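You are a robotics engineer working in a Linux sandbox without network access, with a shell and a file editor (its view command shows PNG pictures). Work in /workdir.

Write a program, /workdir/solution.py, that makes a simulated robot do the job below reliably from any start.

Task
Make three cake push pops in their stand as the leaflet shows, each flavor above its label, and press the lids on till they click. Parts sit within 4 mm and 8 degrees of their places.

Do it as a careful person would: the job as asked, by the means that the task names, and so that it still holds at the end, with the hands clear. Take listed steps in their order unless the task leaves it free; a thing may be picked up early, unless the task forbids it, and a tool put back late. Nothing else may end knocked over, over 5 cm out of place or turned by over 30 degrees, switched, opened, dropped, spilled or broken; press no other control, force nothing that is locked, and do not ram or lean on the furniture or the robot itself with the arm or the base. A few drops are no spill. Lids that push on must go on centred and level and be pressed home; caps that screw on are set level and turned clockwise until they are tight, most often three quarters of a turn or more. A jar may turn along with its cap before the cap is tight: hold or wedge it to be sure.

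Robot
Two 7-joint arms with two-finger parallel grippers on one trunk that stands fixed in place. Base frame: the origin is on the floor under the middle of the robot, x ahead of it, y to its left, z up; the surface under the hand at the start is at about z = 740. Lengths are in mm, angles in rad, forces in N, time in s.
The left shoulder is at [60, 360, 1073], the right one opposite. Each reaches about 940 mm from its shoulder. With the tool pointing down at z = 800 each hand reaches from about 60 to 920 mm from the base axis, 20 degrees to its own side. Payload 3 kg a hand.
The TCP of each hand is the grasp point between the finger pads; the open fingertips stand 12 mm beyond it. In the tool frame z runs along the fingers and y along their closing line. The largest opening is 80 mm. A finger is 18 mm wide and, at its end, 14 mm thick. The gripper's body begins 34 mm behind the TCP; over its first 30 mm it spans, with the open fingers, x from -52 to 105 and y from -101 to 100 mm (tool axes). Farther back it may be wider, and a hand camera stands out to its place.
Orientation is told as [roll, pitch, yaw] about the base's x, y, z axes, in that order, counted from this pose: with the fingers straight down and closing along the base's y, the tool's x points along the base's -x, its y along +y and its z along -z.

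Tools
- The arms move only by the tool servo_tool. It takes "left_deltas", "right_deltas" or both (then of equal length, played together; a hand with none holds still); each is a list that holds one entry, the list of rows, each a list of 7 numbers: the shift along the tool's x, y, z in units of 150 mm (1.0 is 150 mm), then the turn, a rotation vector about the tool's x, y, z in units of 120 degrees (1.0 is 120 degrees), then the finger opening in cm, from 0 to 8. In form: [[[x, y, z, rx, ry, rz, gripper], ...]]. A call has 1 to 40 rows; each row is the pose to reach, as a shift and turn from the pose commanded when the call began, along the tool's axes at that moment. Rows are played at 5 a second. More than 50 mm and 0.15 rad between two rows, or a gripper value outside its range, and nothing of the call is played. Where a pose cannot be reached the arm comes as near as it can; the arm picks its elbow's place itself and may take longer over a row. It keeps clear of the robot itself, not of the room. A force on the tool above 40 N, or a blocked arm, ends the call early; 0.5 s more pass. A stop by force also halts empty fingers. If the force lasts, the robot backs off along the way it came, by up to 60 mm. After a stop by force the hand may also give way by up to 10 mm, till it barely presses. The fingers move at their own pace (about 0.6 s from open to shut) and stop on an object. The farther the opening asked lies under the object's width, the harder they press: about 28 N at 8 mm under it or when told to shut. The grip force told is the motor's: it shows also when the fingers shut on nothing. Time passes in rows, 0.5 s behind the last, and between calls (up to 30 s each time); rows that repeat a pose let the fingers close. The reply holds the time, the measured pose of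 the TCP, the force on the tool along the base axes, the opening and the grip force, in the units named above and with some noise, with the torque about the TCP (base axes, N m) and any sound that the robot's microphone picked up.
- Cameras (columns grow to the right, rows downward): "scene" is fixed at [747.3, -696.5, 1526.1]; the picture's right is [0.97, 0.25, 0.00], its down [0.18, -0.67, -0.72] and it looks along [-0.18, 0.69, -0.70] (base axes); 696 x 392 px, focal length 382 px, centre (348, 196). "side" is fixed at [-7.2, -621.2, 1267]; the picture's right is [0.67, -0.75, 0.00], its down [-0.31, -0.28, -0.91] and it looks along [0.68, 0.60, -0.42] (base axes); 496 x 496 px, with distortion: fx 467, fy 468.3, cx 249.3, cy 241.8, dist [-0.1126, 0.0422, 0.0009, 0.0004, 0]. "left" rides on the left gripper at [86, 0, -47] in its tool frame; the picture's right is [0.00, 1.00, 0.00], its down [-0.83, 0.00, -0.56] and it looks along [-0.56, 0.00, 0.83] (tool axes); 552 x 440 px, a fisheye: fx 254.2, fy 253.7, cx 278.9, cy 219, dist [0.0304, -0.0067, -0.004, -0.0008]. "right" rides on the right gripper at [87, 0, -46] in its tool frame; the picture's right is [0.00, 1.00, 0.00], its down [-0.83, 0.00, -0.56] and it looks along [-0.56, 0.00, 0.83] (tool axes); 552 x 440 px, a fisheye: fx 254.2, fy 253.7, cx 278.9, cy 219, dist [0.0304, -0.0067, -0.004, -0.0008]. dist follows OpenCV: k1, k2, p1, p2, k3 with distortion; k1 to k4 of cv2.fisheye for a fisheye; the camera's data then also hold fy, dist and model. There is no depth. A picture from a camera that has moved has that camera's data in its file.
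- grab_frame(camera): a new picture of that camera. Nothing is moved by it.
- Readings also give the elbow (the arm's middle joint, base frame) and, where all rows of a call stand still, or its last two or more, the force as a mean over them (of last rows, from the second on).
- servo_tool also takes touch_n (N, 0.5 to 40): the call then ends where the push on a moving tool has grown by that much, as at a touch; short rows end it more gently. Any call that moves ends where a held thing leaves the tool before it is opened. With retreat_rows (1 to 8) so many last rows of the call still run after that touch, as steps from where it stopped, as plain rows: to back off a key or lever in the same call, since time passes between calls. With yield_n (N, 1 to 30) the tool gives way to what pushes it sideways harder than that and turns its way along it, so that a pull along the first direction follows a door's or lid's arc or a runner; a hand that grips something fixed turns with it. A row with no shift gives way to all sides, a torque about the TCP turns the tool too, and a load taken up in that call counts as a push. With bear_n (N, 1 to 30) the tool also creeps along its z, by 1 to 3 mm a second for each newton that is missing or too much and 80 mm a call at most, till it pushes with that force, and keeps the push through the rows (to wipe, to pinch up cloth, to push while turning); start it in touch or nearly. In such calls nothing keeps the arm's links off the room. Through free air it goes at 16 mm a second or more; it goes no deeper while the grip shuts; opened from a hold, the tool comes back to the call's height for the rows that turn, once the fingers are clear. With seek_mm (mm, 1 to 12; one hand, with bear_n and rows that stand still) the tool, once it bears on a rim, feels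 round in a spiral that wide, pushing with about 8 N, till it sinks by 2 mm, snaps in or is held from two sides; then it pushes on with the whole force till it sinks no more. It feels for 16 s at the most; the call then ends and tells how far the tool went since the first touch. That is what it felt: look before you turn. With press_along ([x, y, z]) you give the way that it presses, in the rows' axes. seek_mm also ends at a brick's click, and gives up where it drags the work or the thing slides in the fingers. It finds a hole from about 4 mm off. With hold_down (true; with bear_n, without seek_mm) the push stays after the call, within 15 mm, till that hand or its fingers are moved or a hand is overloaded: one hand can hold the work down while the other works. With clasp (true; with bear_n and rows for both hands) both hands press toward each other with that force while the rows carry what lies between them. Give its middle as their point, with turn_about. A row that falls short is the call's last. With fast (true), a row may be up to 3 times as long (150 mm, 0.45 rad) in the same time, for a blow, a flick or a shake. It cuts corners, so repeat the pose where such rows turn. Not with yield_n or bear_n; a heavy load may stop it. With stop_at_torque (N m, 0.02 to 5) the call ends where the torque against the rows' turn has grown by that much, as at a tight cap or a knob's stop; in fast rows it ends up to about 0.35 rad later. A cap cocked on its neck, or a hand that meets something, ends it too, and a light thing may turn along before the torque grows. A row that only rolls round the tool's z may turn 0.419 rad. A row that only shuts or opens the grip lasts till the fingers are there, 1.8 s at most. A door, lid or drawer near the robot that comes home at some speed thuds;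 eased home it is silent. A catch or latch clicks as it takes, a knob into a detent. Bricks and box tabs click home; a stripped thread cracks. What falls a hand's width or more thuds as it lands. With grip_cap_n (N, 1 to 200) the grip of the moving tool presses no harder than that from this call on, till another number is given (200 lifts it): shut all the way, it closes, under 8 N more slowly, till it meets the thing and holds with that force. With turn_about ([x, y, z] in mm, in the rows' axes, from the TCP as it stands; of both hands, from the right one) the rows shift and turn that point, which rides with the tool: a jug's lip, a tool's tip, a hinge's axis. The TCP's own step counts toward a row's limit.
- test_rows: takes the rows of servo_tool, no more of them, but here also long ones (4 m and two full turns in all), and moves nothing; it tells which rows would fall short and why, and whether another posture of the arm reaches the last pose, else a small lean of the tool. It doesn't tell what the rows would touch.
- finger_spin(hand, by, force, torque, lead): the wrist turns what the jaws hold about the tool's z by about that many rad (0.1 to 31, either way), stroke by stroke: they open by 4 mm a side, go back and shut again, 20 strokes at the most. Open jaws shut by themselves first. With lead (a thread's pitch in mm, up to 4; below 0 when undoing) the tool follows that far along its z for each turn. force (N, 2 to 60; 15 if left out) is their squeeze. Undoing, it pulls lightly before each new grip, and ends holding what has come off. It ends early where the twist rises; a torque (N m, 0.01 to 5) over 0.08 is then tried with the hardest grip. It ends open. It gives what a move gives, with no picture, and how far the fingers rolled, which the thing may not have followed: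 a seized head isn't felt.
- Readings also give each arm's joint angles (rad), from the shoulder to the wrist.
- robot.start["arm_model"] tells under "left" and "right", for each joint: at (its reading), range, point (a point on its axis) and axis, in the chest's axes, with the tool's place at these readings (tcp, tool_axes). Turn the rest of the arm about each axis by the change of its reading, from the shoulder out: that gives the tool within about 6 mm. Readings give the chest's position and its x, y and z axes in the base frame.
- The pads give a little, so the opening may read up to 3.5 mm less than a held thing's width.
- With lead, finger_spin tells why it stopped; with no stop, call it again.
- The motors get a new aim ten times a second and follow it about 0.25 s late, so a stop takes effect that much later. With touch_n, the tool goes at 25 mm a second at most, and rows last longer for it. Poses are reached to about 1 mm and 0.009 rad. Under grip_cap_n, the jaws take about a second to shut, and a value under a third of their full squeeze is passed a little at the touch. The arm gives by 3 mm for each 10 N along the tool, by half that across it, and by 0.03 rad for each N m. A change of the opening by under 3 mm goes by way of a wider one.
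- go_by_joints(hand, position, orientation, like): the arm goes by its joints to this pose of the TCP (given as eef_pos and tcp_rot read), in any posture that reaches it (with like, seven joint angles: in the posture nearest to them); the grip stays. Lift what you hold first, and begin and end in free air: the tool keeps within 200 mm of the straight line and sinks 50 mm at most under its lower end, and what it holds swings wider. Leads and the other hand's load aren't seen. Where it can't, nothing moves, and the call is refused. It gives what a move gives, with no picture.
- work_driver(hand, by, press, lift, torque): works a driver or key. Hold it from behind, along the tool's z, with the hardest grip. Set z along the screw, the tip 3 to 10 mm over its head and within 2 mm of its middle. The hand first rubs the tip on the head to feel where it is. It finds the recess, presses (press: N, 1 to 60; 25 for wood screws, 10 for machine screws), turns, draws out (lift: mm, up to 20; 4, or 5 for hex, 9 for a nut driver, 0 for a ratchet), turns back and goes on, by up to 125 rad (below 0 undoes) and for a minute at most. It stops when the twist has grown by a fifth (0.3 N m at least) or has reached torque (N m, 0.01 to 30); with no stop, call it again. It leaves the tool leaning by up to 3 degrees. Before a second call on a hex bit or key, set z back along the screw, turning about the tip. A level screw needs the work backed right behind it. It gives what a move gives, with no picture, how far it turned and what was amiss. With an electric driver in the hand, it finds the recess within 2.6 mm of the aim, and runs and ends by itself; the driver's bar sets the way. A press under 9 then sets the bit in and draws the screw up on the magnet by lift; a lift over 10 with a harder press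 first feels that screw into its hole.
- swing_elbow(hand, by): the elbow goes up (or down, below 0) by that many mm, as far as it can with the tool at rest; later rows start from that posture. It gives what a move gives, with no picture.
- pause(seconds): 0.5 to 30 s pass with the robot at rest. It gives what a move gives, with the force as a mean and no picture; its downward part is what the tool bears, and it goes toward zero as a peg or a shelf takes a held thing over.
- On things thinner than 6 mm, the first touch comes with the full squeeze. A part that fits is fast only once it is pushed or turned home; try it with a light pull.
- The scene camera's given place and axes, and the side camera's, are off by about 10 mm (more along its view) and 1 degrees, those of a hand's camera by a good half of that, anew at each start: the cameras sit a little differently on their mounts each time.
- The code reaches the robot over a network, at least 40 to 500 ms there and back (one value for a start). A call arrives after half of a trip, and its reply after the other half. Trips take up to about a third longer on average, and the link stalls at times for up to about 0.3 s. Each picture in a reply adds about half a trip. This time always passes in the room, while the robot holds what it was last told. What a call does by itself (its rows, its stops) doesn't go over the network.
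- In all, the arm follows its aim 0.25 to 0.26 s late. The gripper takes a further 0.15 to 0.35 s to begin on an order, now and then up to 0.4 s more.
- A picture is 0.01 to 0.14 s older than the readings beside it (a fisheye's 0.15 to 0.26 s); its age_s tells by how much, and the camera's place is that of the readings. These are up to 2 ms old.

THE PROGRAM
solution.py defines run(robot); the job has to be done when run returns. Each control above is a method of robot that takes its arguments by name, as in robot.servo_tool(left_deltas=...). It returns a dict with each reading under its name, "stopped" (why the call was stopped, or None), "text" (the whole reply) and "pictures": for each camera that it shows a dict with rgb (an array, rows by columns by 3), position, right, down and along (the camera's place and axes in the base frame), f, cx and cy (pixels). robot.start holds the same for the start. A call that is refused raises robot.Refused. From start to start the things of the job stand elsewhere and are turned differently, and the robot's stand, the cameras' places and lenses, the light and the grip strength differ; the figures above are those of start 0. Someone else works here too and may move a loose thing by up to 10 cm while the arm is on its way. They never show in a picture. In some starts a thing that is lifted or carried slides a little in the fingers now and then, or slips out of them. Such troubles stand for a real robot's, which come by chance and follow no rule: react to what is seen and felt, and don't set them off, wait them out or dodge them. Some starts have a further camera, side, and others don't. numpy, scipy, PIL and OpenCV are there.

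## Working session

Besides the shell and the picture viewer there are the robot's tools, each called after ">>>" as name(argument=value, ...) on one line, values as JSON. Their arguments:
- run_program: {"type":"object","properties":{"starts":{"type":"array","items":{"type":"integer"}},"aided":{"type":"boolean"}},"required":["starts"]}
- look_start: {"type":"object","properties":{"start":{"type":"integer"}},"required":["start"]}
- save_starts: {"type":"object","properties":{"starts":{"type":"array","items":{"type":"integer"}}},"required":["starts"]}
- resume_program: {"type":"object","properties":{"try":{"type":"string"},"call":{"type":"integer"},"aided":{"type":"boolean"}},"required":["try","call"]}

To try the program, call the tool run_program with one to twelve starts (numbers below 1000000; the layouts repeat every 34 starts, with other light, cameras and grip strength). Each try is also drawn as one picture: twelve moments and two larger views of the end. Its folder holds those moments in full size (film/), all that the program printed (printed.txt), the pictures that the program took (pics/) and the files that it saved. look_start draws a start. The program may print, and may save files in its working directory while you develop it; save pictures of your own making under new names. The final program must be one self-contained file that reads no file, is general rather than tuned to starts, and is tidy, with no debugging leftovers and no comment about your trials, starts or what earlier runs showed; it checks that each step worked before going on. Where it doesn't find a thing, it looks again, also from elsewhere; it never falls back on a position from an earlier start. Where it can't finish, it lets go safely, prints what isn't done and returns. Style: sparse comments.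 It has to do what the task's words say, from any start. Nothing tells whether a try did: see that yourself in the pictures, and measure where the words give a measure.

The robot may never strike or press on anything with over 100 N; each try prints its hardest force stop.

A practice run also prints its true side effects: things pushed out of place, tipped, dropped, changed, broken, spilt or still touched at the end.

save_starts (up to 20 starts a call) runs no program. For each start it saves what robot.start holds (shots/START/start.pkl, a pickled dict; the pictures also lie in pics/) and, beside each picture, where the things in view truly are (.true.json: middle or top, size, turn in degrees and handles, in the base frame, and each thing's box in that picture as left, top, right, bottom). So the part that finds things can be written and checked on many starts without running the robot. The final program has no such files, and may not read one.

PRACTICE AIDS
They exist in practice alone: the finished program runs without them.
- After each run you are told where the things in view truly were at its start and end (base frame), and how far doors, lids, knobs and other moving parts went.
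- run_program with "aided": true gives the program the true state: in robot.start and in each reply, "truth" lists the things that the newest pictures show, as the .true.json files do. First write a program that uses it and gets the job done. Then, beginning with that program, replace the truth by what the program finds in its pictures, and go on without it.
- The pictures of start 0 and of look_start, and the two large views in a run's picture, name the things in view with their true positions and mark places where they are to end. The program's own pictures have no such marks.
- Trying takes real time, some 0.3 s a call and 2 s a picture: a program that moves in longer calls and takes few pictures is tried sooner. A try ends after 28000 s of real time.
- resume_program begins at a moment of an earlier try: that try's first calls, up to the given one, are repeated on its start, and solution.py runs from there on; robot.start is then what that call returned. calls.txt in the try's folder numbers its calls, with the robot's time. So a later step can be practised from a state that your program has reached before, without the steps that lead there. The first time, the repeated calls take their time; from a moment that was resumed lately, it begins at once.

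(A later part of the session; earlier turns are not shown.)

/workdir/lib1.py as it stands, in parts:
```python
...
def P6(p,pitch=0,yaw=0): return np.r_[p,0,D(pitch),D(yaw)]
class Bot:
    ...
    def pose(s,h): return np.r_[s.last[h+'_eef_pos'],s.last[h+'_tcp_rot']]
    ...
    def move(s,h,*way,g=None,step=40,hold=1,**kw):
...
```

View /workdir/runs/007_start0/film.png

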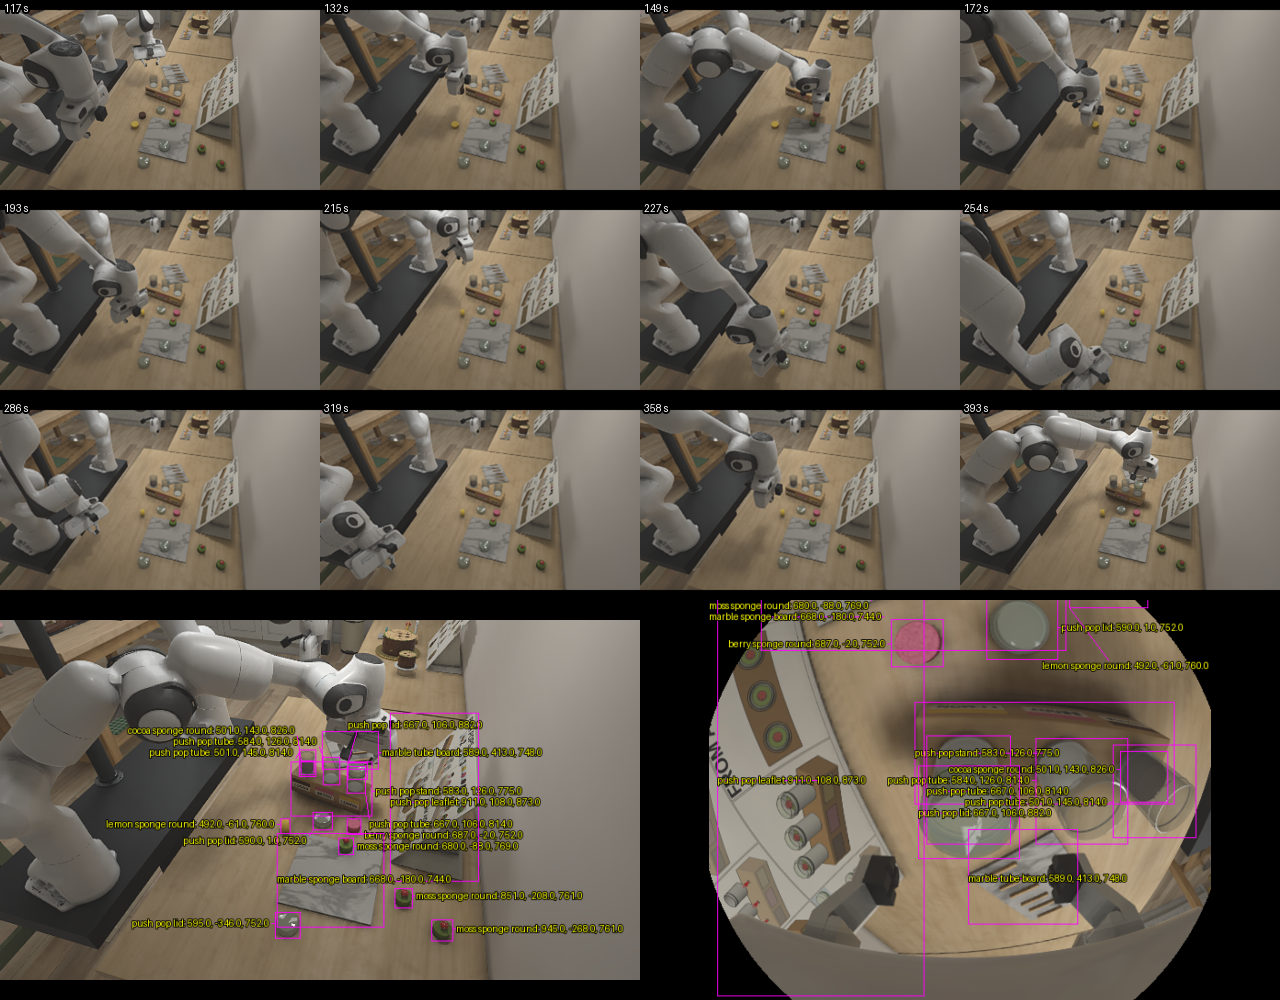

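```bash
cd /workdir; cat lib1.py > solution.py; cat >> solution.py <<'E'
import pickle
def run(robot):
    b=Bot(robot); log=[]
    def shot(h,tag):
        r=robot.grab_frame(camera=h); p=dict(r['pictures'][h]); p['png']=cv2.imencode('.png',p.pop('rgb'))[1]
        log.append(dict(hand=h,tag=tag,pic=p,truth=r['truth'],pose=b.pose(h),width=b.last[h+'_gripper_width']))
    b.move('left',P6([380,480,1080],0,20))
    for h,s in(('right',-1),('left',1)):
        for x,y,z,pitch,yaw in ((600,450,1020,15,0),(640,230,1040,0,50),(700,150,1000,15,-20),(560,250,980,-10,-80),(620,-30,1040,10,-40),(480,100,1000,15,20)):
            b.move(h,P6([x,s*y,z],pitch,s*yaw),hold=2); shot(h,'survey')
        b.move(h,P6([380,s*480,1080],0,s*20))
    pickle.dump(log,open('log.pkl','wb'))
E
```

```text
(no output)
```

>>> run_program(starts=[0,1,2,3,4,5,6,7,8,9,10,11], aided=true)

```text
start 0: the program ran to its end; ended at 50 s after 27 calls; force stops 0; side effects: none; picture: runs/008_start0/film.png
truly, at the start (base frame, mm): push pop stand middle [583.0, 126.0, 775.0], turned -13.0 degrees; push pop tube middle [621.0, 335.0, 773.0], turned -64.0 degrees; push pop tube middle [585.0, 409.0, 773.0], turned -64.0 degrees; push pop tube middle [547.0, 486.0, 773.0], turned -64.0 degrees; cocoa sponge round middle [496.0, -75.0, 752.0], turned 77.0 degrees; berry sponge round middle [687.0, -2.0, 752.0], turned -84.0 degrees; lemon sponge round middle [480.0, -154.0, 752.0], turned -150.0 degrees; moss sponge round middle [851.0, -208.0, 761.0], turned 16.0 degrees; moss sponge round middle [945.0, -268.0, 761.0], turned -108.0 degrees; moss sponge round middle [680.0, -88.0, 769.0], turned 32.0 degrees; push pop lid middle [595.0, -346.0, 752.0], turned -133.0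 degrees; push pop lid middle [588.0, 0.0, 752.0], turned -45.0 degrees; push pop lid middle [669.0, -242.0, 760.0], turned 128.0 degrees; marble tube board middle [589.0, 413.0, 748.0], turned -64.0 degrees; marble sponge board middle [668.0, -180.0, 744.0], turned -90.0 degrees
truly, at the end (base frame, mm): push pop stand middle [583.0, 126.0, 775.0], turned -13.0 degrees; push pop tube middle [621.0, 335.0, 773.0], turned -64.0 degrees; push pop tube middle [585.0, 409.0, 773.0], turned -64.0 degrees; push pop tube middle [547.0, 486.0, 773.0], turned -64.0 degrees; cocoa sponge round middle [496.0, -75.0, 752.0], turned 77.0 degrees; berry sponge round middle [687.0, -2.0, 752.0], turned -84.0 degrees; lemon sponge round middle [480.0, -154.0, 752.0], turned -150.0 degrees; moss sponge round middle [851.0, -208.0, 761.0], turned 16.0 degrees; moss sponge round middle [945.0, -268.0, 761.0], turned -108.0 degrees; moss sponge round middle [680.0, -88.0, 769.0], turned 32.0 degrees; push pop lid middle [595.0, -346.0, 752.0], turned -133.0 degrees; push pop lid middle [588.0, 0.0, 752.0], turned -45.0 degrees; push pop lid middle [669.0, -242.0, 760.0], turned 128.0 degrees; marble tube board middle [589.0, 413.0, 748.0], turned -64.0 degrees
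2 l to [ 380.  480. 1080.] [ 0.  0. 20.] err [-1.2 -0.5 -0.9] 0.2 F [-0.5, 0.4, 0.4] w 80.1 0.0 q [-0.2, -0.7, -0.1, 2.7, -0.1, 1.1, 0.1]  
5 r to [ 600. -450. 1020.] [ 0. 15.  0.] err [ 0.  -0.6 -0.9] 0.2 F [-0.7, -0.7, -0.3] w 80.2 0.1 q [-0.0, 0.2, -0.1, 1.9, -0.0, 1.3, -0.2]  
8 r to [ 640. -230. 1040.] [  0.   0. -50.] err [0.3 0.  0.1] 0.3 F [-0.4, 0.3, -0.3] w 80.2 0.1 q [0.2, 0.2, -0.0, 1.9, -0.0, 1.0, 1.1]  
12 r to [ 700. -150. 1000.] [ 0. 15. 20.] err [ 0.2 -0.2 -0.2] 0.2 F [-0.5, -0.4, 0.0] w 80.2 0.0 q [0.2, 0.6, 0.2, 1.3, -0.1, 1.5, 0.0]  
16 r to [ 560. -250.  980.] [  0. -10.  80.] err [-0.2 -0.8 -0.2] 0.3 F [0.4, 0.8, -0.6] w 80.2 0.0 q [-0.1, -0.0, 0.2, 2.4, 0.2, 0.7, -1.4]  
19 r to [ 620.   30. 1040.] [ 0. 10. 40.] err [1.1 0.2 0.2] 0.2 F [-0.5, 1.1, 0.2] w 80.2 0.0 q [0.4, 0.6, 0.3, 1.3, -0.2, 1.5, 0.0]  
22 r to [ 480. -100. 1000.] [  0.  15. -20.] err [-0.1 -0.2 -0.7] 0.1 F [-0.9, 0.4, 0.4] w 80.2 0.0 q [0.3, 0.0, 0.2, 2.2, 0.2, 1.1, 0.7]  
26 r to [ 380. -480. 1080.] [  0.   0. -20.] err [ 0.9 -1.   0.4] 0.4 F [0.8, -0.4, -0.8] w 80.2 0.2 q [-0.1, -0.7, -0.2, 2.7, -0.1, 1.2, 0.1]  
28 l to [ 600.  450. 1020.] [ 0. 15.  0.] err [0.7 0.4 1.1] 0.3 F [-0.6, 0.7, -0.1] w 80.1 0.0 q [-0.1, 0.2, -0.1, 1.9, -0.0, 1.3, -0.1]  
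32 l to [ 640.  230. 1040.] [ 0.  0. 50.] err [ 0.6 -0.3 -0.2] 0.2 F [0.0, -0.7, 0.1] w 80.1 0.0 q [0.2, 0.2, 0.0, 1.9, -0.0, 1.0, 1.1]  
36 l to [ 700.  150. 1000.] [  0.  15. -20.] err [-0.2 -0.5 -0.1] 0.2 F [-0.3, 0.0, -0.2] w 80.1 0.1 q [0.2, 0.6, 0.2, 1.3, -0.1, 1.5, 0.0]  
39 l to [560. 250. 980.] [  0. -10. -80.] err [0.1 0.4 0.8] 0.4 F [0.7, -0.2, -0.2] w 80.1 0.1 q [-0.1, -0.0, 0.3, 2.4, 0.2, 0.7, -1.4]  
42 l to [ 620.  -30. 1040.] [  0.  10. -40.] err [ 0.8 -0.7  0. ] 0.3 F [-1.0, -0.1, 0.5] w 80.1 0.0 q [0.4, 0.6, 0.3, 1.3, -0.2, 1.5, 0.0]  
46 l to [ 480.  100. 1000.] [ 0. 15. 20.] err [ 0.3 -0.8  0.2] 0.3 F [0.0, 0.5, 0.1] w 80.1 0.0 q [0.2, 0.0, 0.2, 2.2, 0.2, 1.1, 0.7]  
50 l to [ 380.  480. 1080.] [ 0.  0. 20.] err [ 0.2 -1.1  1.1] 0.2 F [-0.5, 0.1, 0.3] w 80.1 0.0 q [-0.1, -0.7, -0.2, 2.7, -0.1, 1.2, 0.1]

start 1: the program ran to its end; ended at 45 s after 27 calls; force stops 0; side effects: none; picture: runs/008_start1/film.png
truly, at the start (base frame, mm): push pop stand middle [646.0, 60.0, 775.0], turned -91.0 degrees; push pop tube middle [713.0, 254.0, 773.0], turned -93.0 degrees; push pop tube middle [717.0, 336.0, 773.0], turned -93.0 degrees; push pop tube middle [722.0, 422.0, 773.0], turned -93.0 degrees; cocoa sponge round middle [718.0, -399.0, 752.0], turned -179.0 degrees; berry sponge round middle [516.0, -1.0, 752.0], turned -108.0 degrees; lemon sponge round middle [600.0, -133.0, 760.0], turned -126.0 degrees; moss sponge round middle [718.0, -212.0, 769.0], turned -24.0 degrees; moss sponge round middle [784.0, 91.0, 761.0], turned 89.0 degrees; moss sponge round middle [416.0, -246.0, 761.0], turned -31.0 degrees; push pop lid middle [711.0, -307.0, 760.0], turned 100.0 degrees; push pop lid middle [769.0, -96.0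, 757.0], turned 18.0 degrees; push pop lid middle [889.0, -378.0, 752.0], turned 83.0 degrees; marble tube board middle [724.0, 338.0, 748.0], turned -93.0 degrees; marble sponge board middle [675.0, -220.0, 744.0], turned -88.0 degrees; push pop leaflet middle [929.0, 53.0, 873.0], turned -90.0 degrees
truly, at the end (base frame, mm): push pop stand middle [646.0, 60.0, 775.0], turned -91.0 degrees; push pop tube middle [713.0, 254.0, 773.0], turned -93.0 degrees; push pop tube middle [717.0, 336.0, 773.0], turned -93.0 degrees; push pop tube middle [722.0, 422.0, 773.0], turned -93.0 degrees; cocoa sponge round middle [718.0, -399.0, 752.0], turned -179.0 degrees; berry sponge round middle [516.0, -1.0, 752.0], turned -108.0 degrees; lemon sponge round middle [600.0, -133.0, 760.0], turned -126.0 degrees; moss sponge round middle [718.0, -212.0, 769.0], turned -24.0 degrees; moss sponge round middle [784.0, 91.0, 761.0], turned 89.0 degrees; moss sponge round middle [416.0, -246.0, 761.0], turned -31.0 degrees; push pop lid middle [711.0, -307.0, 760.0], turned 100.0 degrees; push pop lid middle [769.0, -96.0, 757.0], turned 18.0 degrees; push pop lid middle [889.0, -378.0, 752.0], turned 83.0 degrees
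3 l to [ 380.  480. 1080.] [ 0.  0. 20.] err [-0.7  0.2 -0.8] 0.3 F [0.5, 0.0, -0.2] w 80.1 0.1 q [-0.2, -0.7, -0.2, 2.7, -0.1, 1.1, 0.1]  
5 r to [ 600. -450. 1020.] [ 0. 15.  0.] err [ 0.5 -0.6 -1.3] 0.1 F [-0.4, 0.2, -1.0] w 80.0 0.1 q [-0.1, 0.2, -0.1, 1.9, -0.0, 1.3, -0.2]  
8 r to [ 640. -230. 1040.] [  0.   0. -50.] err [ 1.8  0.  -1.5] 0.2 F [0.0, 0.3, 0.3] w 80.0 0.0 q [0.2, 0.2, 0.0, 1.9, -0.0, 1.0, 1.1]  
12 r to [ 700. -150. 1000.] [ 0. 15. 20.] err [-0.2  0.6  0.2] 0.1 F [0.0, 1.1, 0.2] w 80.0 0.1 q [0.2, 0.6, 0.2, 1.3, -0.1, 1.5, 0.0]  
15 r to [ 560. -250.  980.] [  0. -10.  80.] err [ 0.5 -1.  -0.1] 0.1 F [-0.4, -0.9, 0.2] w 80.0 0.2 q [-0.1, -0.0, 0.3, 2.4, 0.2, 0.8, -1.4]  
18 r to [ 620.   30. 1040.] [ 0. 10. 40.] err [-0.5 -0.1  1.5] 0.1 F [-0.4, 0.1, -0.6] w 80.0 0.1 q [0.4, 0.6, 0.3, 1.3, -0.2, 1.5, 0.0]  
21 r to [ 480. -100. 1000.] [  0.  15. -20.] err [ 0.2  0.5 -0.4] 0.2 F [-0.1, -0.3, 0.3] w 80.0 0.0 q [0.2, 0.0, 0.3, 2.2, 0.2, 1.1, 0.7]  
24 r to [ 380. -480. 1080.] [  0.   0. -20.] err [ 1.  -0.4 -2.1] 0.2 F [-0.9, -0.4, -0.2] w 80.0 0.1 q [-0.1, -0.7, -0.2, 2.7, -0.1, 1.1, 0.1]  
26 l to [ 600.  450. 1020.] [ 0. 15.  0.] err [-2.4  0.7 -1.5] 0.3 F [0.2, -0.3, -0.2] w 80.1 0.1 q [-0.0, 0.2, -0.2, 1.9, -0.0, 1.3, -0.2]  
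29 l to [ 640.  230. 1040.] [ 0.  0. 50.] err [ 0.3 -0.6 -0.4] 0.2 F [0.0, 0.5, 0.7] w 80.1 0.1 q [0.3, 0.2, -0.0, 1.9, 0.0, 1.0, 1.1]  
33 l to [ 700.  150. 1000.] [  0.  15. -20.] err [-0.8  0.3  0.7] 0.2 F [0.5, 0.2, -0.8] w 80.1 0.1 q [0.2, 0.6, 0.1, 1.3, -0.1, 1.5, 0.0]  
36 l to [560. 250. 980.] [  0. -10. -80.] err [ 0.3 -0.2  0.2] 0.2 F [0.2, -0.4, 0.6] w 80.1 0.1 q [-0.0, -0.0, 0.2, 2.4, 0.2, 0.7, -1.4]  
39 l to [ 620.  -30. 1040.] [  0.  10. -40.] err [0.2 0.4 1.5] 0.2 F [-0.2, -0.3, -0.4] w 80.1 0.1 q [0.4, 0.6, 0.3, 1.3, -0.2, 1.5, -0.0]  
42 l to [ 480.  100. 1000.] [ 0. 15. 20.] err [1.7 0.8 0.6] 0.2 F [0.2, 0.9, -0.3] w 80.1 0.0 q [0.3, 0.0, 0.2, 2.2, 0.2, 1.1, 0.7]  
45 l to [ 380.  480. 1080.] [ 0.  0. 20.] err [-0.3  0.   0.6] 0.2 F [0.2, 0.5, -0.2] w 80.1 0.1 q [-0.1, -0.7, -0.2, 2.7, -0.2, 1.2, 0.1]

start 2: the program ran to its end; ended at 42 s after 27 calls; force stops 0; side effects: none; picture: runs/008_start2/film.png
truly, at the start (base frame, mm): push pop stand middle [676.0, 29.0, 775.0], turned -88.0 degrees; push pop tube middle [628.0, 245.0, 773.0], turned -106.0 degrees; push pop tube middle [650.0, 324.0, 773.0], turned -106.0 degrees; push pop tube middle [674.0, 407.0, 773.0], turned -106.0 degrees; cocoa sponge round middle [400.0, -143.0, 752.0], turned 69.0 degrees; berry sponge round middle [788.0, 33.0, 752.0], turned -80.0 degrees; lemon sponge round middle [687.0, -194.0, 760.0], turned -88.0 degrees; moss sponge round middle [650.0, -343.0, 769.0], turned -97.0 degrees; moss sponge round middle [464.0, -304.0, 761.0], turned -83.0 degrees; moss sponge round middle [580.0, -162.0, 769.0], turned -26.0 degrees; push pop lid middle [773.0, -165.0, 760.0], turned 134.0 degrees; push pop lid middle [578.0, -13.0,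 752.0], turned -97.0 degrees; push pop lid middle [781.0, -311.0, 760.0], turned -56.0 degrees; marble tube board middle [657.0, 324.0, 748.0], turned -106.0 degrees; marble sponge board middle [668.0, -230.0, 744.0], turned -90.0 degrees; push pop leaflet middle [927.0, 50.0, 873.0], turned -90.0 degrees
truly, at the end (base frame, mm): push pop stand middle [676.0, 29.0, 775.0], turned -88.0 degrees; push pop tube middle [628.0, 245.0, 773.0], turned -106.0 degrees; push pop tube middle [650.0, 324.0, 773.0], turned -106.0 degrees; push pop tube middle [674.0, 407.0, 773.0], turned -106.0 degrees; cocoa sponge round middle [400.0, -143.0, 752.0], turned 69.0 degrees; berry sponge round middle [788.0, 33.0, 752.0], turned -80.0 degrees; lemon sponge round middle [687.0, -194.0, 760.0], turned -88.0 degrees; moss sponge round middle [650.0, -343.0, 769.0], turned -97.0 degrees; moss sponge round middle [464.0, -304.0, 761.0], turned -83.0 degrees; moss sponge round middle [580.0, -162.0, 769.0], turned -26.0 degrees; push pop lid middle [773.0, -165.0, 760.0], turned 134.0 degrees; push pop lid middle [578.0, -13.0, 752.0], turned -97.0 degrees; push pop lid middle [781.0, -311.0, 760.0], turned -56.0 degrees
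3 l to [ 380.  480. 1080.] [ 0.  0. 20.] err [ 1.   1.4 -3. ] 0.2 F [0.3, -0.2, 0.6] w 80.1 0.0 q [-0.2, -0.7, -0.2, 2.7, -0.1, 1.1, 0.1]  
5 r to [ 600. -450. 1020.] [ 0. 15.  0.] err [ 1.4 -0.2 -1.3] 0.2 F [-0.5, 0.1, -0.3] w 80.0 0.0 q [-0.1, 0.2, -0.1, 1.9, -0.0, 1.3, -0.2]  
8 r to [ 640. -230. 1040.] [  0.   0. -50.] err [ 1.4  1.8 -0.6] 0.2 F [0.4, -0.7, -0.1] w 80.0 0.1 q [0.2, 0.2, 0.0, 1.9, -0.0, 1.0, 1.1]  
11 r to [ 700. -150. 1000.] [ 0. 15. 20.] err [ 0.2 -0.5  0.3] 0.2 F [0.1, -0.6, -0.1] w 80.0 0.1 q [0.2, 0.6, 0.2, 1.3, -0.1, 1.5, 0.0]  
14 r to [ 560. -250.  980.] [  0. -10.  80.] err [ 0.3 -0.3 -0.9] 0.4 F [0.1, 0.1, -0.2] w 80.0 0.1 q [-0.1, -0.0, 0.3, 2.4, 0.2, 0.7, -1.4]  
16 r to [ 620.   30. 1040.] [ 0. 10. 40.] err [ 0.9  0.7 -0.1] 0.1 F [-0.3, -0.3, 0.5] w 80.0 0.0 q [0.4, 0.6, 0.3, 1.3, -0.2, 1.5, 0.0]  
19 r to [ 480. -100. 1000.] [  0.  15. -20.] err [-0.8 -0.7  0.9] 0.1 F [0.0, 0.0, -0.1] w 80.0 0.0 q [0.2, 0.0, 0.3, 2.2, 0.2, 1.1, 0.7]  
22 r to [ 380. -480. 1080.] [  0.   0. -20.] err [ 0.6 -0.1  0.6] 0.2 F [-0.4, 0.8, -1.5] w 80.0 0.0 q [-0.1, -0.7, -0.2, 2.7, -0.1, 1.2, 0.1]  
24 l to [ 600.  450. 1020.] [ 0. 15.  0.] err [1.7 0.1 0.6] 0.1 F [0.5, 0.4, 0.5] w 80.1 0.0 q [-0.0, 0.2, -0.1, 1.9, -0.0, 1.3, -0.2]  
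27 l to [ 640.  230. 1040.] [ 0.  0. 50.] err [1.2 1.7 0.5] 0.2 F [-0.1, 1.0, -0.8] w 80.1 0.0 q [0.2, 0.2, -0.0, 1.9, 0.0, 1.0, 1.1]  
30 l to [ 700.  150. 1000.] [  0.  15. -20.] err [-0.2 -0.8  0.2] 0.2 F [-1.1, 0.3, 0.0] w 80.1 0.1 q [0.2, 0.6, 0.1, 1.3, -0.1, 1.5, 0.0]  
33 l to [560. 250. 980.] [  0. -10. -80.] err [0.8 0.1 0.6] 0.3 F [0.5, 0.6, -0.6] w 80.1 0.1 q [-0.1, -0.0, 0.2, 2.3, 0.2, 0.8, -1.4]  
36 l to [ 620.  -30. 1040.] [  0.  10. -40.] err [ 0.7 -0.8 -0.5] 0.3 F [-0.2, -0.9, 0.8] w 80.1 0.0 q [0.4, 0.6, 0.3, 1.3, -0.2, 1.5, 0.0]  
38 l to [ 480.  100. 1000.] [ 0. 15. 20.] err [-0.7 -0.2 -1.1] 0.3 F [0.1, 0.8, -0.4] w 80.1 0.0 q [0.3, 0.0, 0.2, 2.2, 0.2, 1.1, 0.7]  
42 l to [ 380.  480. 1080.] [ 0.  0. 20.] err [0.6 1.  0.9] 0.3 F [-0.4, 0.7, 0.8] w 80.1 0.0 q [-0.1, -0.7, -0.2, 2.7, -0.1, 1.2, 0.1]

start 3: the program ran to its end; ended at 47 s after 27 calls; force stops 0; side effects: none; picture: runs/008_start3/film.png
truly, at the start (base frame, mm): push pop stand middle [673.0, 60.0, 775.0], turned -85.0 degrees; push pop tube middle [591.0, 272.0, 773.0], turned -96.0 degrees; push pop tube middle [599.0, 353.0, 773.0], turned -96.0 degrees; push pop tube middle [608.0, 439.0, 773.0], turned -96.0 degrees; cocoa sponge round middle [531.0, -41.0, 752.0], turned -81.0 degrees; berry sponge round middle [465.0, -197.0, 752.0], turned -133.0 degrees; lemon sponge round middle [457.0, -117.0, 752.0], turned 26.0 degrees; moss sponge round middle [722.0, -452.0, 761.0], turned -87.0 degrees; moss sponge round middle [712.0, -119.0, 769.0], turned -155.0 degrees; moss sponge round middle [780.0, 6.0, 761.0], turned 114.0 degrees; push pop lid middle [746.0, -230.0, 760.0], turned -90.0 degrees; push pop lid middle [849.0, -229.0, 752.0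], turned -73.0 degrees; push pop lid middle [675.0, -311.0, 760.0], turned -19.0 degrees; marble tube board middle [605.0, 355.0, 748.0], turned -96.0 degrees; marble sponge board middle [668.0, -230.0, 744.0], turned -90.0 degrees
truly, at the end (base frame, mm): push pop stand middle [673.0, 60.0, 775.0], turned -85.0 degrees; push pop tube middle [591.0, 272.0, 773.0], turned -96.0 degrees; push pop tube middle [599.0, 353.0, 773.0], turned -96.0 degrees; push pop tube middle [608.0, 439.0, 773.0], turned -96.0 degrees; cocoa sponge round middle [531.0, -41.0, 752.0], turned -81.0 degrees; berry sponge round middle [465.0, -197.0, 752.0], turned -133.0 degrees; lemon sponge round middle [457.0, -117.0, 752.0], turned 26.0 degrees; moss sponge round middle [722.0, -452.0, 761.0], turned -87.0 degrees; moss sponge round middle [712.0, -119.0, 769.0], turned -155.0 degrees; moss sponge round middle [780.0, 6.0, 761.0], turned 114.0 degrees; push pop lid middle [746.0, -230.0, 760.0], turned -90.0 degrees; push pop lid middle [849.0, -229.0, 752.0], turned -73.0 degrees; push pop lid middle [675.0, -311.0, 760.0], turned -19.0 degrees; marble tube board middle [605.0, 355.0, 748.0], turned -96.0 degrees
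2 l to [ 380.  480. 1080.] [ 0.  0. 20.] err [-1.9  1.   0.6] 0.1 F [-0.9, 0.3, -0.6] w 80.2 0.1 q [-0.2, -0.7, -0.2, 2.7, -0.1, 1.2, 0.1]  
5 r to [ 600. -450. 1020.] [ 0. 15.  0.] err [-2.  -0.1  0.1] 0.2 F [-0.4, 0.5, 0.6] w 80.2 0.0 q [-0.1, 0.2, -0.1, 1.9, -0.0, 1.3, -0.2]  
8 r to [ 640. -230. 1040.] [  0.   0. -50.] err [-0.2  0.2 -0.5] 0.2 F [-0.5, 0.4, -0.4] w 80.2 0.0 q [0.2, 0.2, 0.0, 1.9, -0.0, 1.0, 1.1]  
11 r to [ 700. -150. 1000.] [ 0. 15. 20.] err [ 0.4 -0.3 -0.6] 0.2 F [0.3, 0.0, -0.3] w 80.2 0.0 q [0.2, 0.6, 0.2, 1.3, -0.1, 1.5, 0.0]  
15 r to [ 560. -250.  980.] [  0. -10.  80.] err [-0.1  0.5  0.1] 0.2 F [0.2, 0.1, 0.2] w 80.2 0.0 q [-0.1, -0.0, 0.3, 2.4, 0.2, 0.8, -1.4]  
18 r to [ 620.   30. 1040.] [ 0. 10. 40.] err [ 0.4 -0.3  1.4] 0.3 F [-0.5, -0.3, -0.4] w 80.2 0.0 q [0.4, 0.6, 0.3, 1.3, -0.2, 1.5, 0.0]  
21 r to [ 480. -100. 1000.] [  0.  15. -20.] err [-0.2 -1.  -0.3] 0.2 F [0.3, -0.4, 0.6] w 80.2 0.1 q [0.2, 0.0, 0.3, 2.2, 0.2, 1.1, 0.7]  
25 r to [ 380. -480. 1080.] [  0.   0. -20.] err [-0.7  0.5 -0.3] 0.3 F [-0.1, -0.2, -0.3] w 80.2 0.0 q [-0.2, -0.7, -0.2, 2.7, -0.1, 1.2, 0.1]  
27 l to [ 600.  450. 1020.] [ 0. 15.  0.] err [-0.5 -0.6  0.8] 0.3 F [-0.1, -0.1, 0.6] w 80.2 0.1 q [-0.0, 0.2, -0.1, 1.9, -0.0, 1.3, -0.2]  
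30 l to [ 640.  230. 1040.] [ 0.  0. 50.] err [-0.4  0.3  0.6] 0.2 F [0.2, 0.6, -0.6] w 80.2 0.1 q [0.2, 0.2, -0.0, 1.9, 0.0, 1.0, 1.1]  
34 l to [ 700.  150. 1000.] [  0.  15. -20.] err [0.4 0.  0.6] 0.1 F [0.1, 0.4, 0.5] w 80.2 0.1 q [0.2, 0.6, 0.1, 1.3, -0.1, 1.5, 0.0]  
37 l to [560. 250. 980.] [  0. -10. -80.] err [-1.   0.8  1. ] 0.2 F [-0.2, -0.2, -0.5] w 80.2 0.1 q [-0.0, -0.0, 0.2, 2.4, 0.2, 0.8, -1.4]  
40 l to [ 620.  -30. 1040.] [  0.  10. -40.] err [-0.6 -1.3  0.3] 0.2 F [0.3, 0.3, -0.3] w 80.2 0.1 q [0.4, 0.6, 0.3, 1.3, -0.2, 1.4, 0.0]  
43 l to [ 480.  100. 1000.] [ 0. 15. 20.] err [ 0.  -0.2  1.2] 0.2 F [0.3, 0.0, -0.2] w 80.2 0.1 q [0.3, 0.0, 0.2, 2.2, 0.2, 1.1, 0.7]  
47 l to [ 380.  480. 1080.] [ 0.  0. 20.] err [0.  1.2 1.2] 0.2 F [0.3, -0.9, 0.1] w 80.2 0.1 q [-0.1, -0.7, -0.2, 2.7, -0.2, 1.2, 0.1]

start 4: the program ran to its end; ended at 45 s after 27 calls; force stops 0; side effects: none; picture: runs/008_start4/film.png
truly, at the start (base frame, mm): push pop stand middle [549.0, 236.0, 775.0], turned -166.0 degrees; push pop tube middle [740.0, 405.0, 773.0], turned -75.0 degrees; push pop tube middle [718.0, 484.0, 773.0], turned -75.0 degrees; push pop tube middle [696.0, 567.0, 773.0], turned -75.0 degrees; cocoa sponge round middle [772.0, -16.0, 758.0], turned -98.0 degrees; berry sponge round middle [543.0, 48.0, 759.0], turned -60.0 degrees; lemon sponge round middle [519.0, -178.0, 760.0], turned -56.0 degrees; moss sponge round middle [809.0, -171.0, 761.0], turned -102.0 degrees; moss sponge round middle [908.0, -153.0, 761.0], turned -123.0 degrees; moss sponge round middle [605.0, 121.0, 761.0], turned 105.0 degrees; push pop lid middle [751.0, 229.0, 752.0], turned -107.0 degrees; push pop lid middle [623.0, -94.0, 760.0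], turned 73.0 degrees; push pop lid middle [624.0, -239.0, 752.0], turned -56.0 degrees; marble sponge board middle [633.0, -87.0, 744.0], turned -97.0 degrees
truly, at the end (base frame, mm): push pop stand middle [549.0, 236.0, 775.0], turned -166.0 degrees; push pop tube middle [740.0, 405.0, 773.0], turned -75.0 degrees; push pop tube middle [718.0, 484.0, 773.0], turned -75.0 degrees; push pop tube middle [696.0, 567.0, 773.0], turned -75.0 degrees; cocoa sponge round middle [772.0, -16.0, 758.0], turned -98.0 degrees; berry sponge round middle [543.0, 48.0, 759.0], turned -60.0 degrees; lemon sponge round middle [519.0, -178.0, 760.0], turned -56.0 degrees; moss sponge round middle [809.0, -171.0, 761.0], turned -102.0 degrees; moss sponge round middle [908.0, -153.0, 761.0], turned -123.0 degrees; moss sponge round middle [605.0, 121.0, 761.0], turned 105.0 degrees; push pop lid middle [751.0, 229.0, 752.0], turned -107.0 degrees; push pop lid middle [623.0, -94.0, 760.0], turned 73.0 degrees; push pop lid middle [624.0, -239.0, 752.0], turned -56.0 degrees
2 l to [ 380.  480. 1080.] [ 0.  0. 20.] err [-0.5  0.1  0.5] 0.3 F [0.6, 0.2, 0.2] w 80.0 0.0 q [-0.2, -0.7, -0.2, 2.7, -0.1, 1.1, 0.1]  
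5 r to [ 600. -450. 1020.] [ 0. 15.  0.] err [ 0.4 -0.2 -1.6] 0.1 F [0.3, 0.6, 0.1] w 80.1 0.0 q [-0.0, 0.2, -0.1, 1.9, -0.0, 1.3, -0.2]  
8 r to [ 640. -230. 1040.] [  0.   0. -50.] err [ 0.8 -0.4  0.3] 0.3 F [0.5, 0.1, -0.2] w 80.1 0.1 q [0.2, 0.2, -0.0, 1.9, 0.0, 1.0, 1.1]  
11 r to [ 700. -150. 1000.] [ 0. 15. 20.] err [ 0.5 -1.2  0.3] 0.3 F [0.2, 0.1, 0.2] w 80.1 0.0 q [0.2, 0.6, 0.1, 1.3, -0.1, 1.5, 0.0]  
14 r to [ 560. -250.  980.] [  0. -10.  80.] err [ 0.2 -0.3 -0.2] 0.2 F [0.5, -0.2, 0.8] w 80.1 0.1 q [-0.0, -0.0, 0.2, 2.4, 0.2, 0.8, -1.4]  
17 r to [ 620.   30. 1040.] [ 0. 10. 40.] err [ 0.4 -0.7  0.6] 0.1 F [0.3, -1.1, -0.5] w 80.1 0.1 q [0.4, 0.6, 0.3, 1.3, -0.2, 1.5, 0.0]  
20 r to [ 480. -100. 1000.] [  0.  15. -20.] err [ 0.5 -0.7  0.7] 0.2 F [-0.3, 0.4, 0.1] w 80.1 0.0 q [0.3, 0.0, 0.2, 2.2, 0.2, 1.1, 0.7]  
24 r to [ 380. -480. 1080.] [  0.   0. -20.] err [-0.2 -1.5  0.4] 0.3 F [0.7, 0.5, 0.3] w 80.1 0.1 q [-0.1, -0.7, -0.2, 2.7, -0.2, 1.2, 0.1]  
26 l to [ 600.  450. 1020.] [ 0. 15.  0.] err [-0.1 -0.6 -1. ] 0.3 F [-0.3, 0.1, -0.9] w 80.0 0.2 q [-0.0, 0.2, -0.1, 1.9, -0.0, 1.3, -0.2]  
29 l to [ 640.  230. 1040.] [ 0.  0. 50.] err [ 0.1 -0.2 -0.6] 0.2 F [1.0, 0.0, -0.8] w 80.0 0.1 q [0.2, 0.2, 0.0, 1.9, 0.0, 1.0, 1.1]  
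32 l to [ 700.  150. 1000.] [  0.  15. -20.] err [-0.1 -0.2  0.2] 0.2 F [0.1, 0.0, -0.3] w 80.0 0.1 q [0.2, 0.6, 0.2, 1.3, -0.1, 1.5, 0.0]  
36 l to [560. 250. 980.] [  0. -10. -80.] err [ 0.  -0.5  0.3] 0.1 F [-0.2, 0.3, 0.3] w 80.0 0.0 q [-0.1, -0.0, 0.2, 2.4, 0.2, 0.8, -1.4]  
39 l to [ 620.  -30. 1040.] [  0.  10. -40.] err [-0.6  0.4 -0.1] 0.4 F [0.0, -0.7, -0.6] w 80.0 0.0 q [0.4, 0.6, 0.3, 1.3, -0.2, 1.4, 0.0]  
42 l to [ 480.  100. 1000.] [ 0. 15. 20.] err [0.6 0.3 0.1] 0.3 F [0.2, -0.1, -0.4] w 80.0 0.1 q [0.3, 0.0, 0.2, 2.2, 0.2, 1.1, 0.7]  
45 l to [ 380.  480. 1080.] [ 0.  0. 20.] err [0.1 0.5 0.1] 0.2 F [0.1, -0.2, 0.6] w 80.0 0.1 q [-0.1, -0.7, -0.2, 2.7, -0.1, 1.2, 0.1]

start 5: the program ran to its end; ended at 43 s after 27 calls; force stops 0; side effects: none; picture: runs/008_start5/film.png
truly, at the start (base frame, mm): push pop stand middle [566.0, 57.0, 775.0], turned -88.0 degrees; push pop tube middle [723.0, 116.0, 773.0], turned -92.0 degrees; push pop tube middle [727.0, 198.0, 773.0], turned -92.0 degrees; push pop tube middle [730.0, 284.0, 773.0], turned -92.0 degrees; cocoa sponge round middle [716.0, -415.0, 757.0], turned 15.0 degrees; berry sponge round middle [536.0, -222.0, 752.0], turned -53.0 degrees; lemon sponge round middle [675.0, -217.0, 760.0], turned -47.0 degrees; moss sponge round middle [668.0, -110.0, 761.0], turned 159.0 degrees; moss sponge round middle [668.0, 0.0, 761.0], turned -163.0 degrees; moss sponge round middle [922.0, -288.0, 761.0], turned 156.0 degrees; push pop lid middle [818.0, -47.0, 752.0], turned -2.0 degrees; push pop lid middle [666.0, -308.0, 760.0], turned 90.0 degrees; push pop lid middle [425.0, -246.0, 752.0], turned 116.0 degrees; marble tube board middle [733.0, 200.0, 748.0],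 turned -92.0 degrees; marble sponge board middle [718.0, -280.0, 744.0], turned -90.0 degrees
truly, at the end (base frame, mm): push pop stand middle [566.0, 57.0, 775.0], turned -88.0 degrees; push pop tube middle [723.0, 116.0, 773.0], turned -92.0 degrees; push pop tube middle [727.0, 198.0, 773.0], turned -92.0 degrees; push pop tube middle [730.0, 284.0, 773.0], turned -92.0 degrees; cocoa sponge round middle [716.0, -415.0, 757.0], turned 15.0 degrees; berry sponge round middle [536.0, -222.0, 752.0], turned -53.0 degrees; lemon sponge round middle [675.0, -217.0, 760.0], turned -47.0 degrees; moss sponge round middle [668.0, -110.0, 761.0], turned 159.0 degrees; moss sponge round middle [668.0, 0.0, 761.0], turned -163.0 degrees; moss sponge round middle [922.0, -288.0, 761.0], turned 156.0 degrees; push pop lid middle [818.0, -47.0, 752.0], turned -2.0 degrees; push pop lid middle [666.0, -308.0, 760.0], turned 90.0 degrees; push pop lid middle [425.0, -246.0, 752.0], turned 116.0 degrees
3 l to [ 380.  480. 1080.] [ 0.  0. 20.] err [-1.5  2.  -0.1] 0.1 F [0.3, -0.2, -0.7] w 80.0 0.0 q [-0.1, -0.7, -0.3, 2.7, -0.2, 1.2, 0.1]  
5 r to [ 600. -450. 1020.] [ 0. 15.  0.] err [ 1.8 -1.6 -1. ] 0.4 F [-0.1, 0.6, 0.3] w 80.0 0.0 q [-0.1, 0.2, -0.1, 1.9, -0.0, 1.3, -0.2]  
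8 r to [ 640. -230. 1040.] [  0.   0. -50.] err [0.2 0.1 0.2] 0.3 F [0.0, 0.6, 0.6] w 80.0 0.0 q [0.2, 0.2, 0.0, 1.9, -0.0, 1.0, 1.1]  
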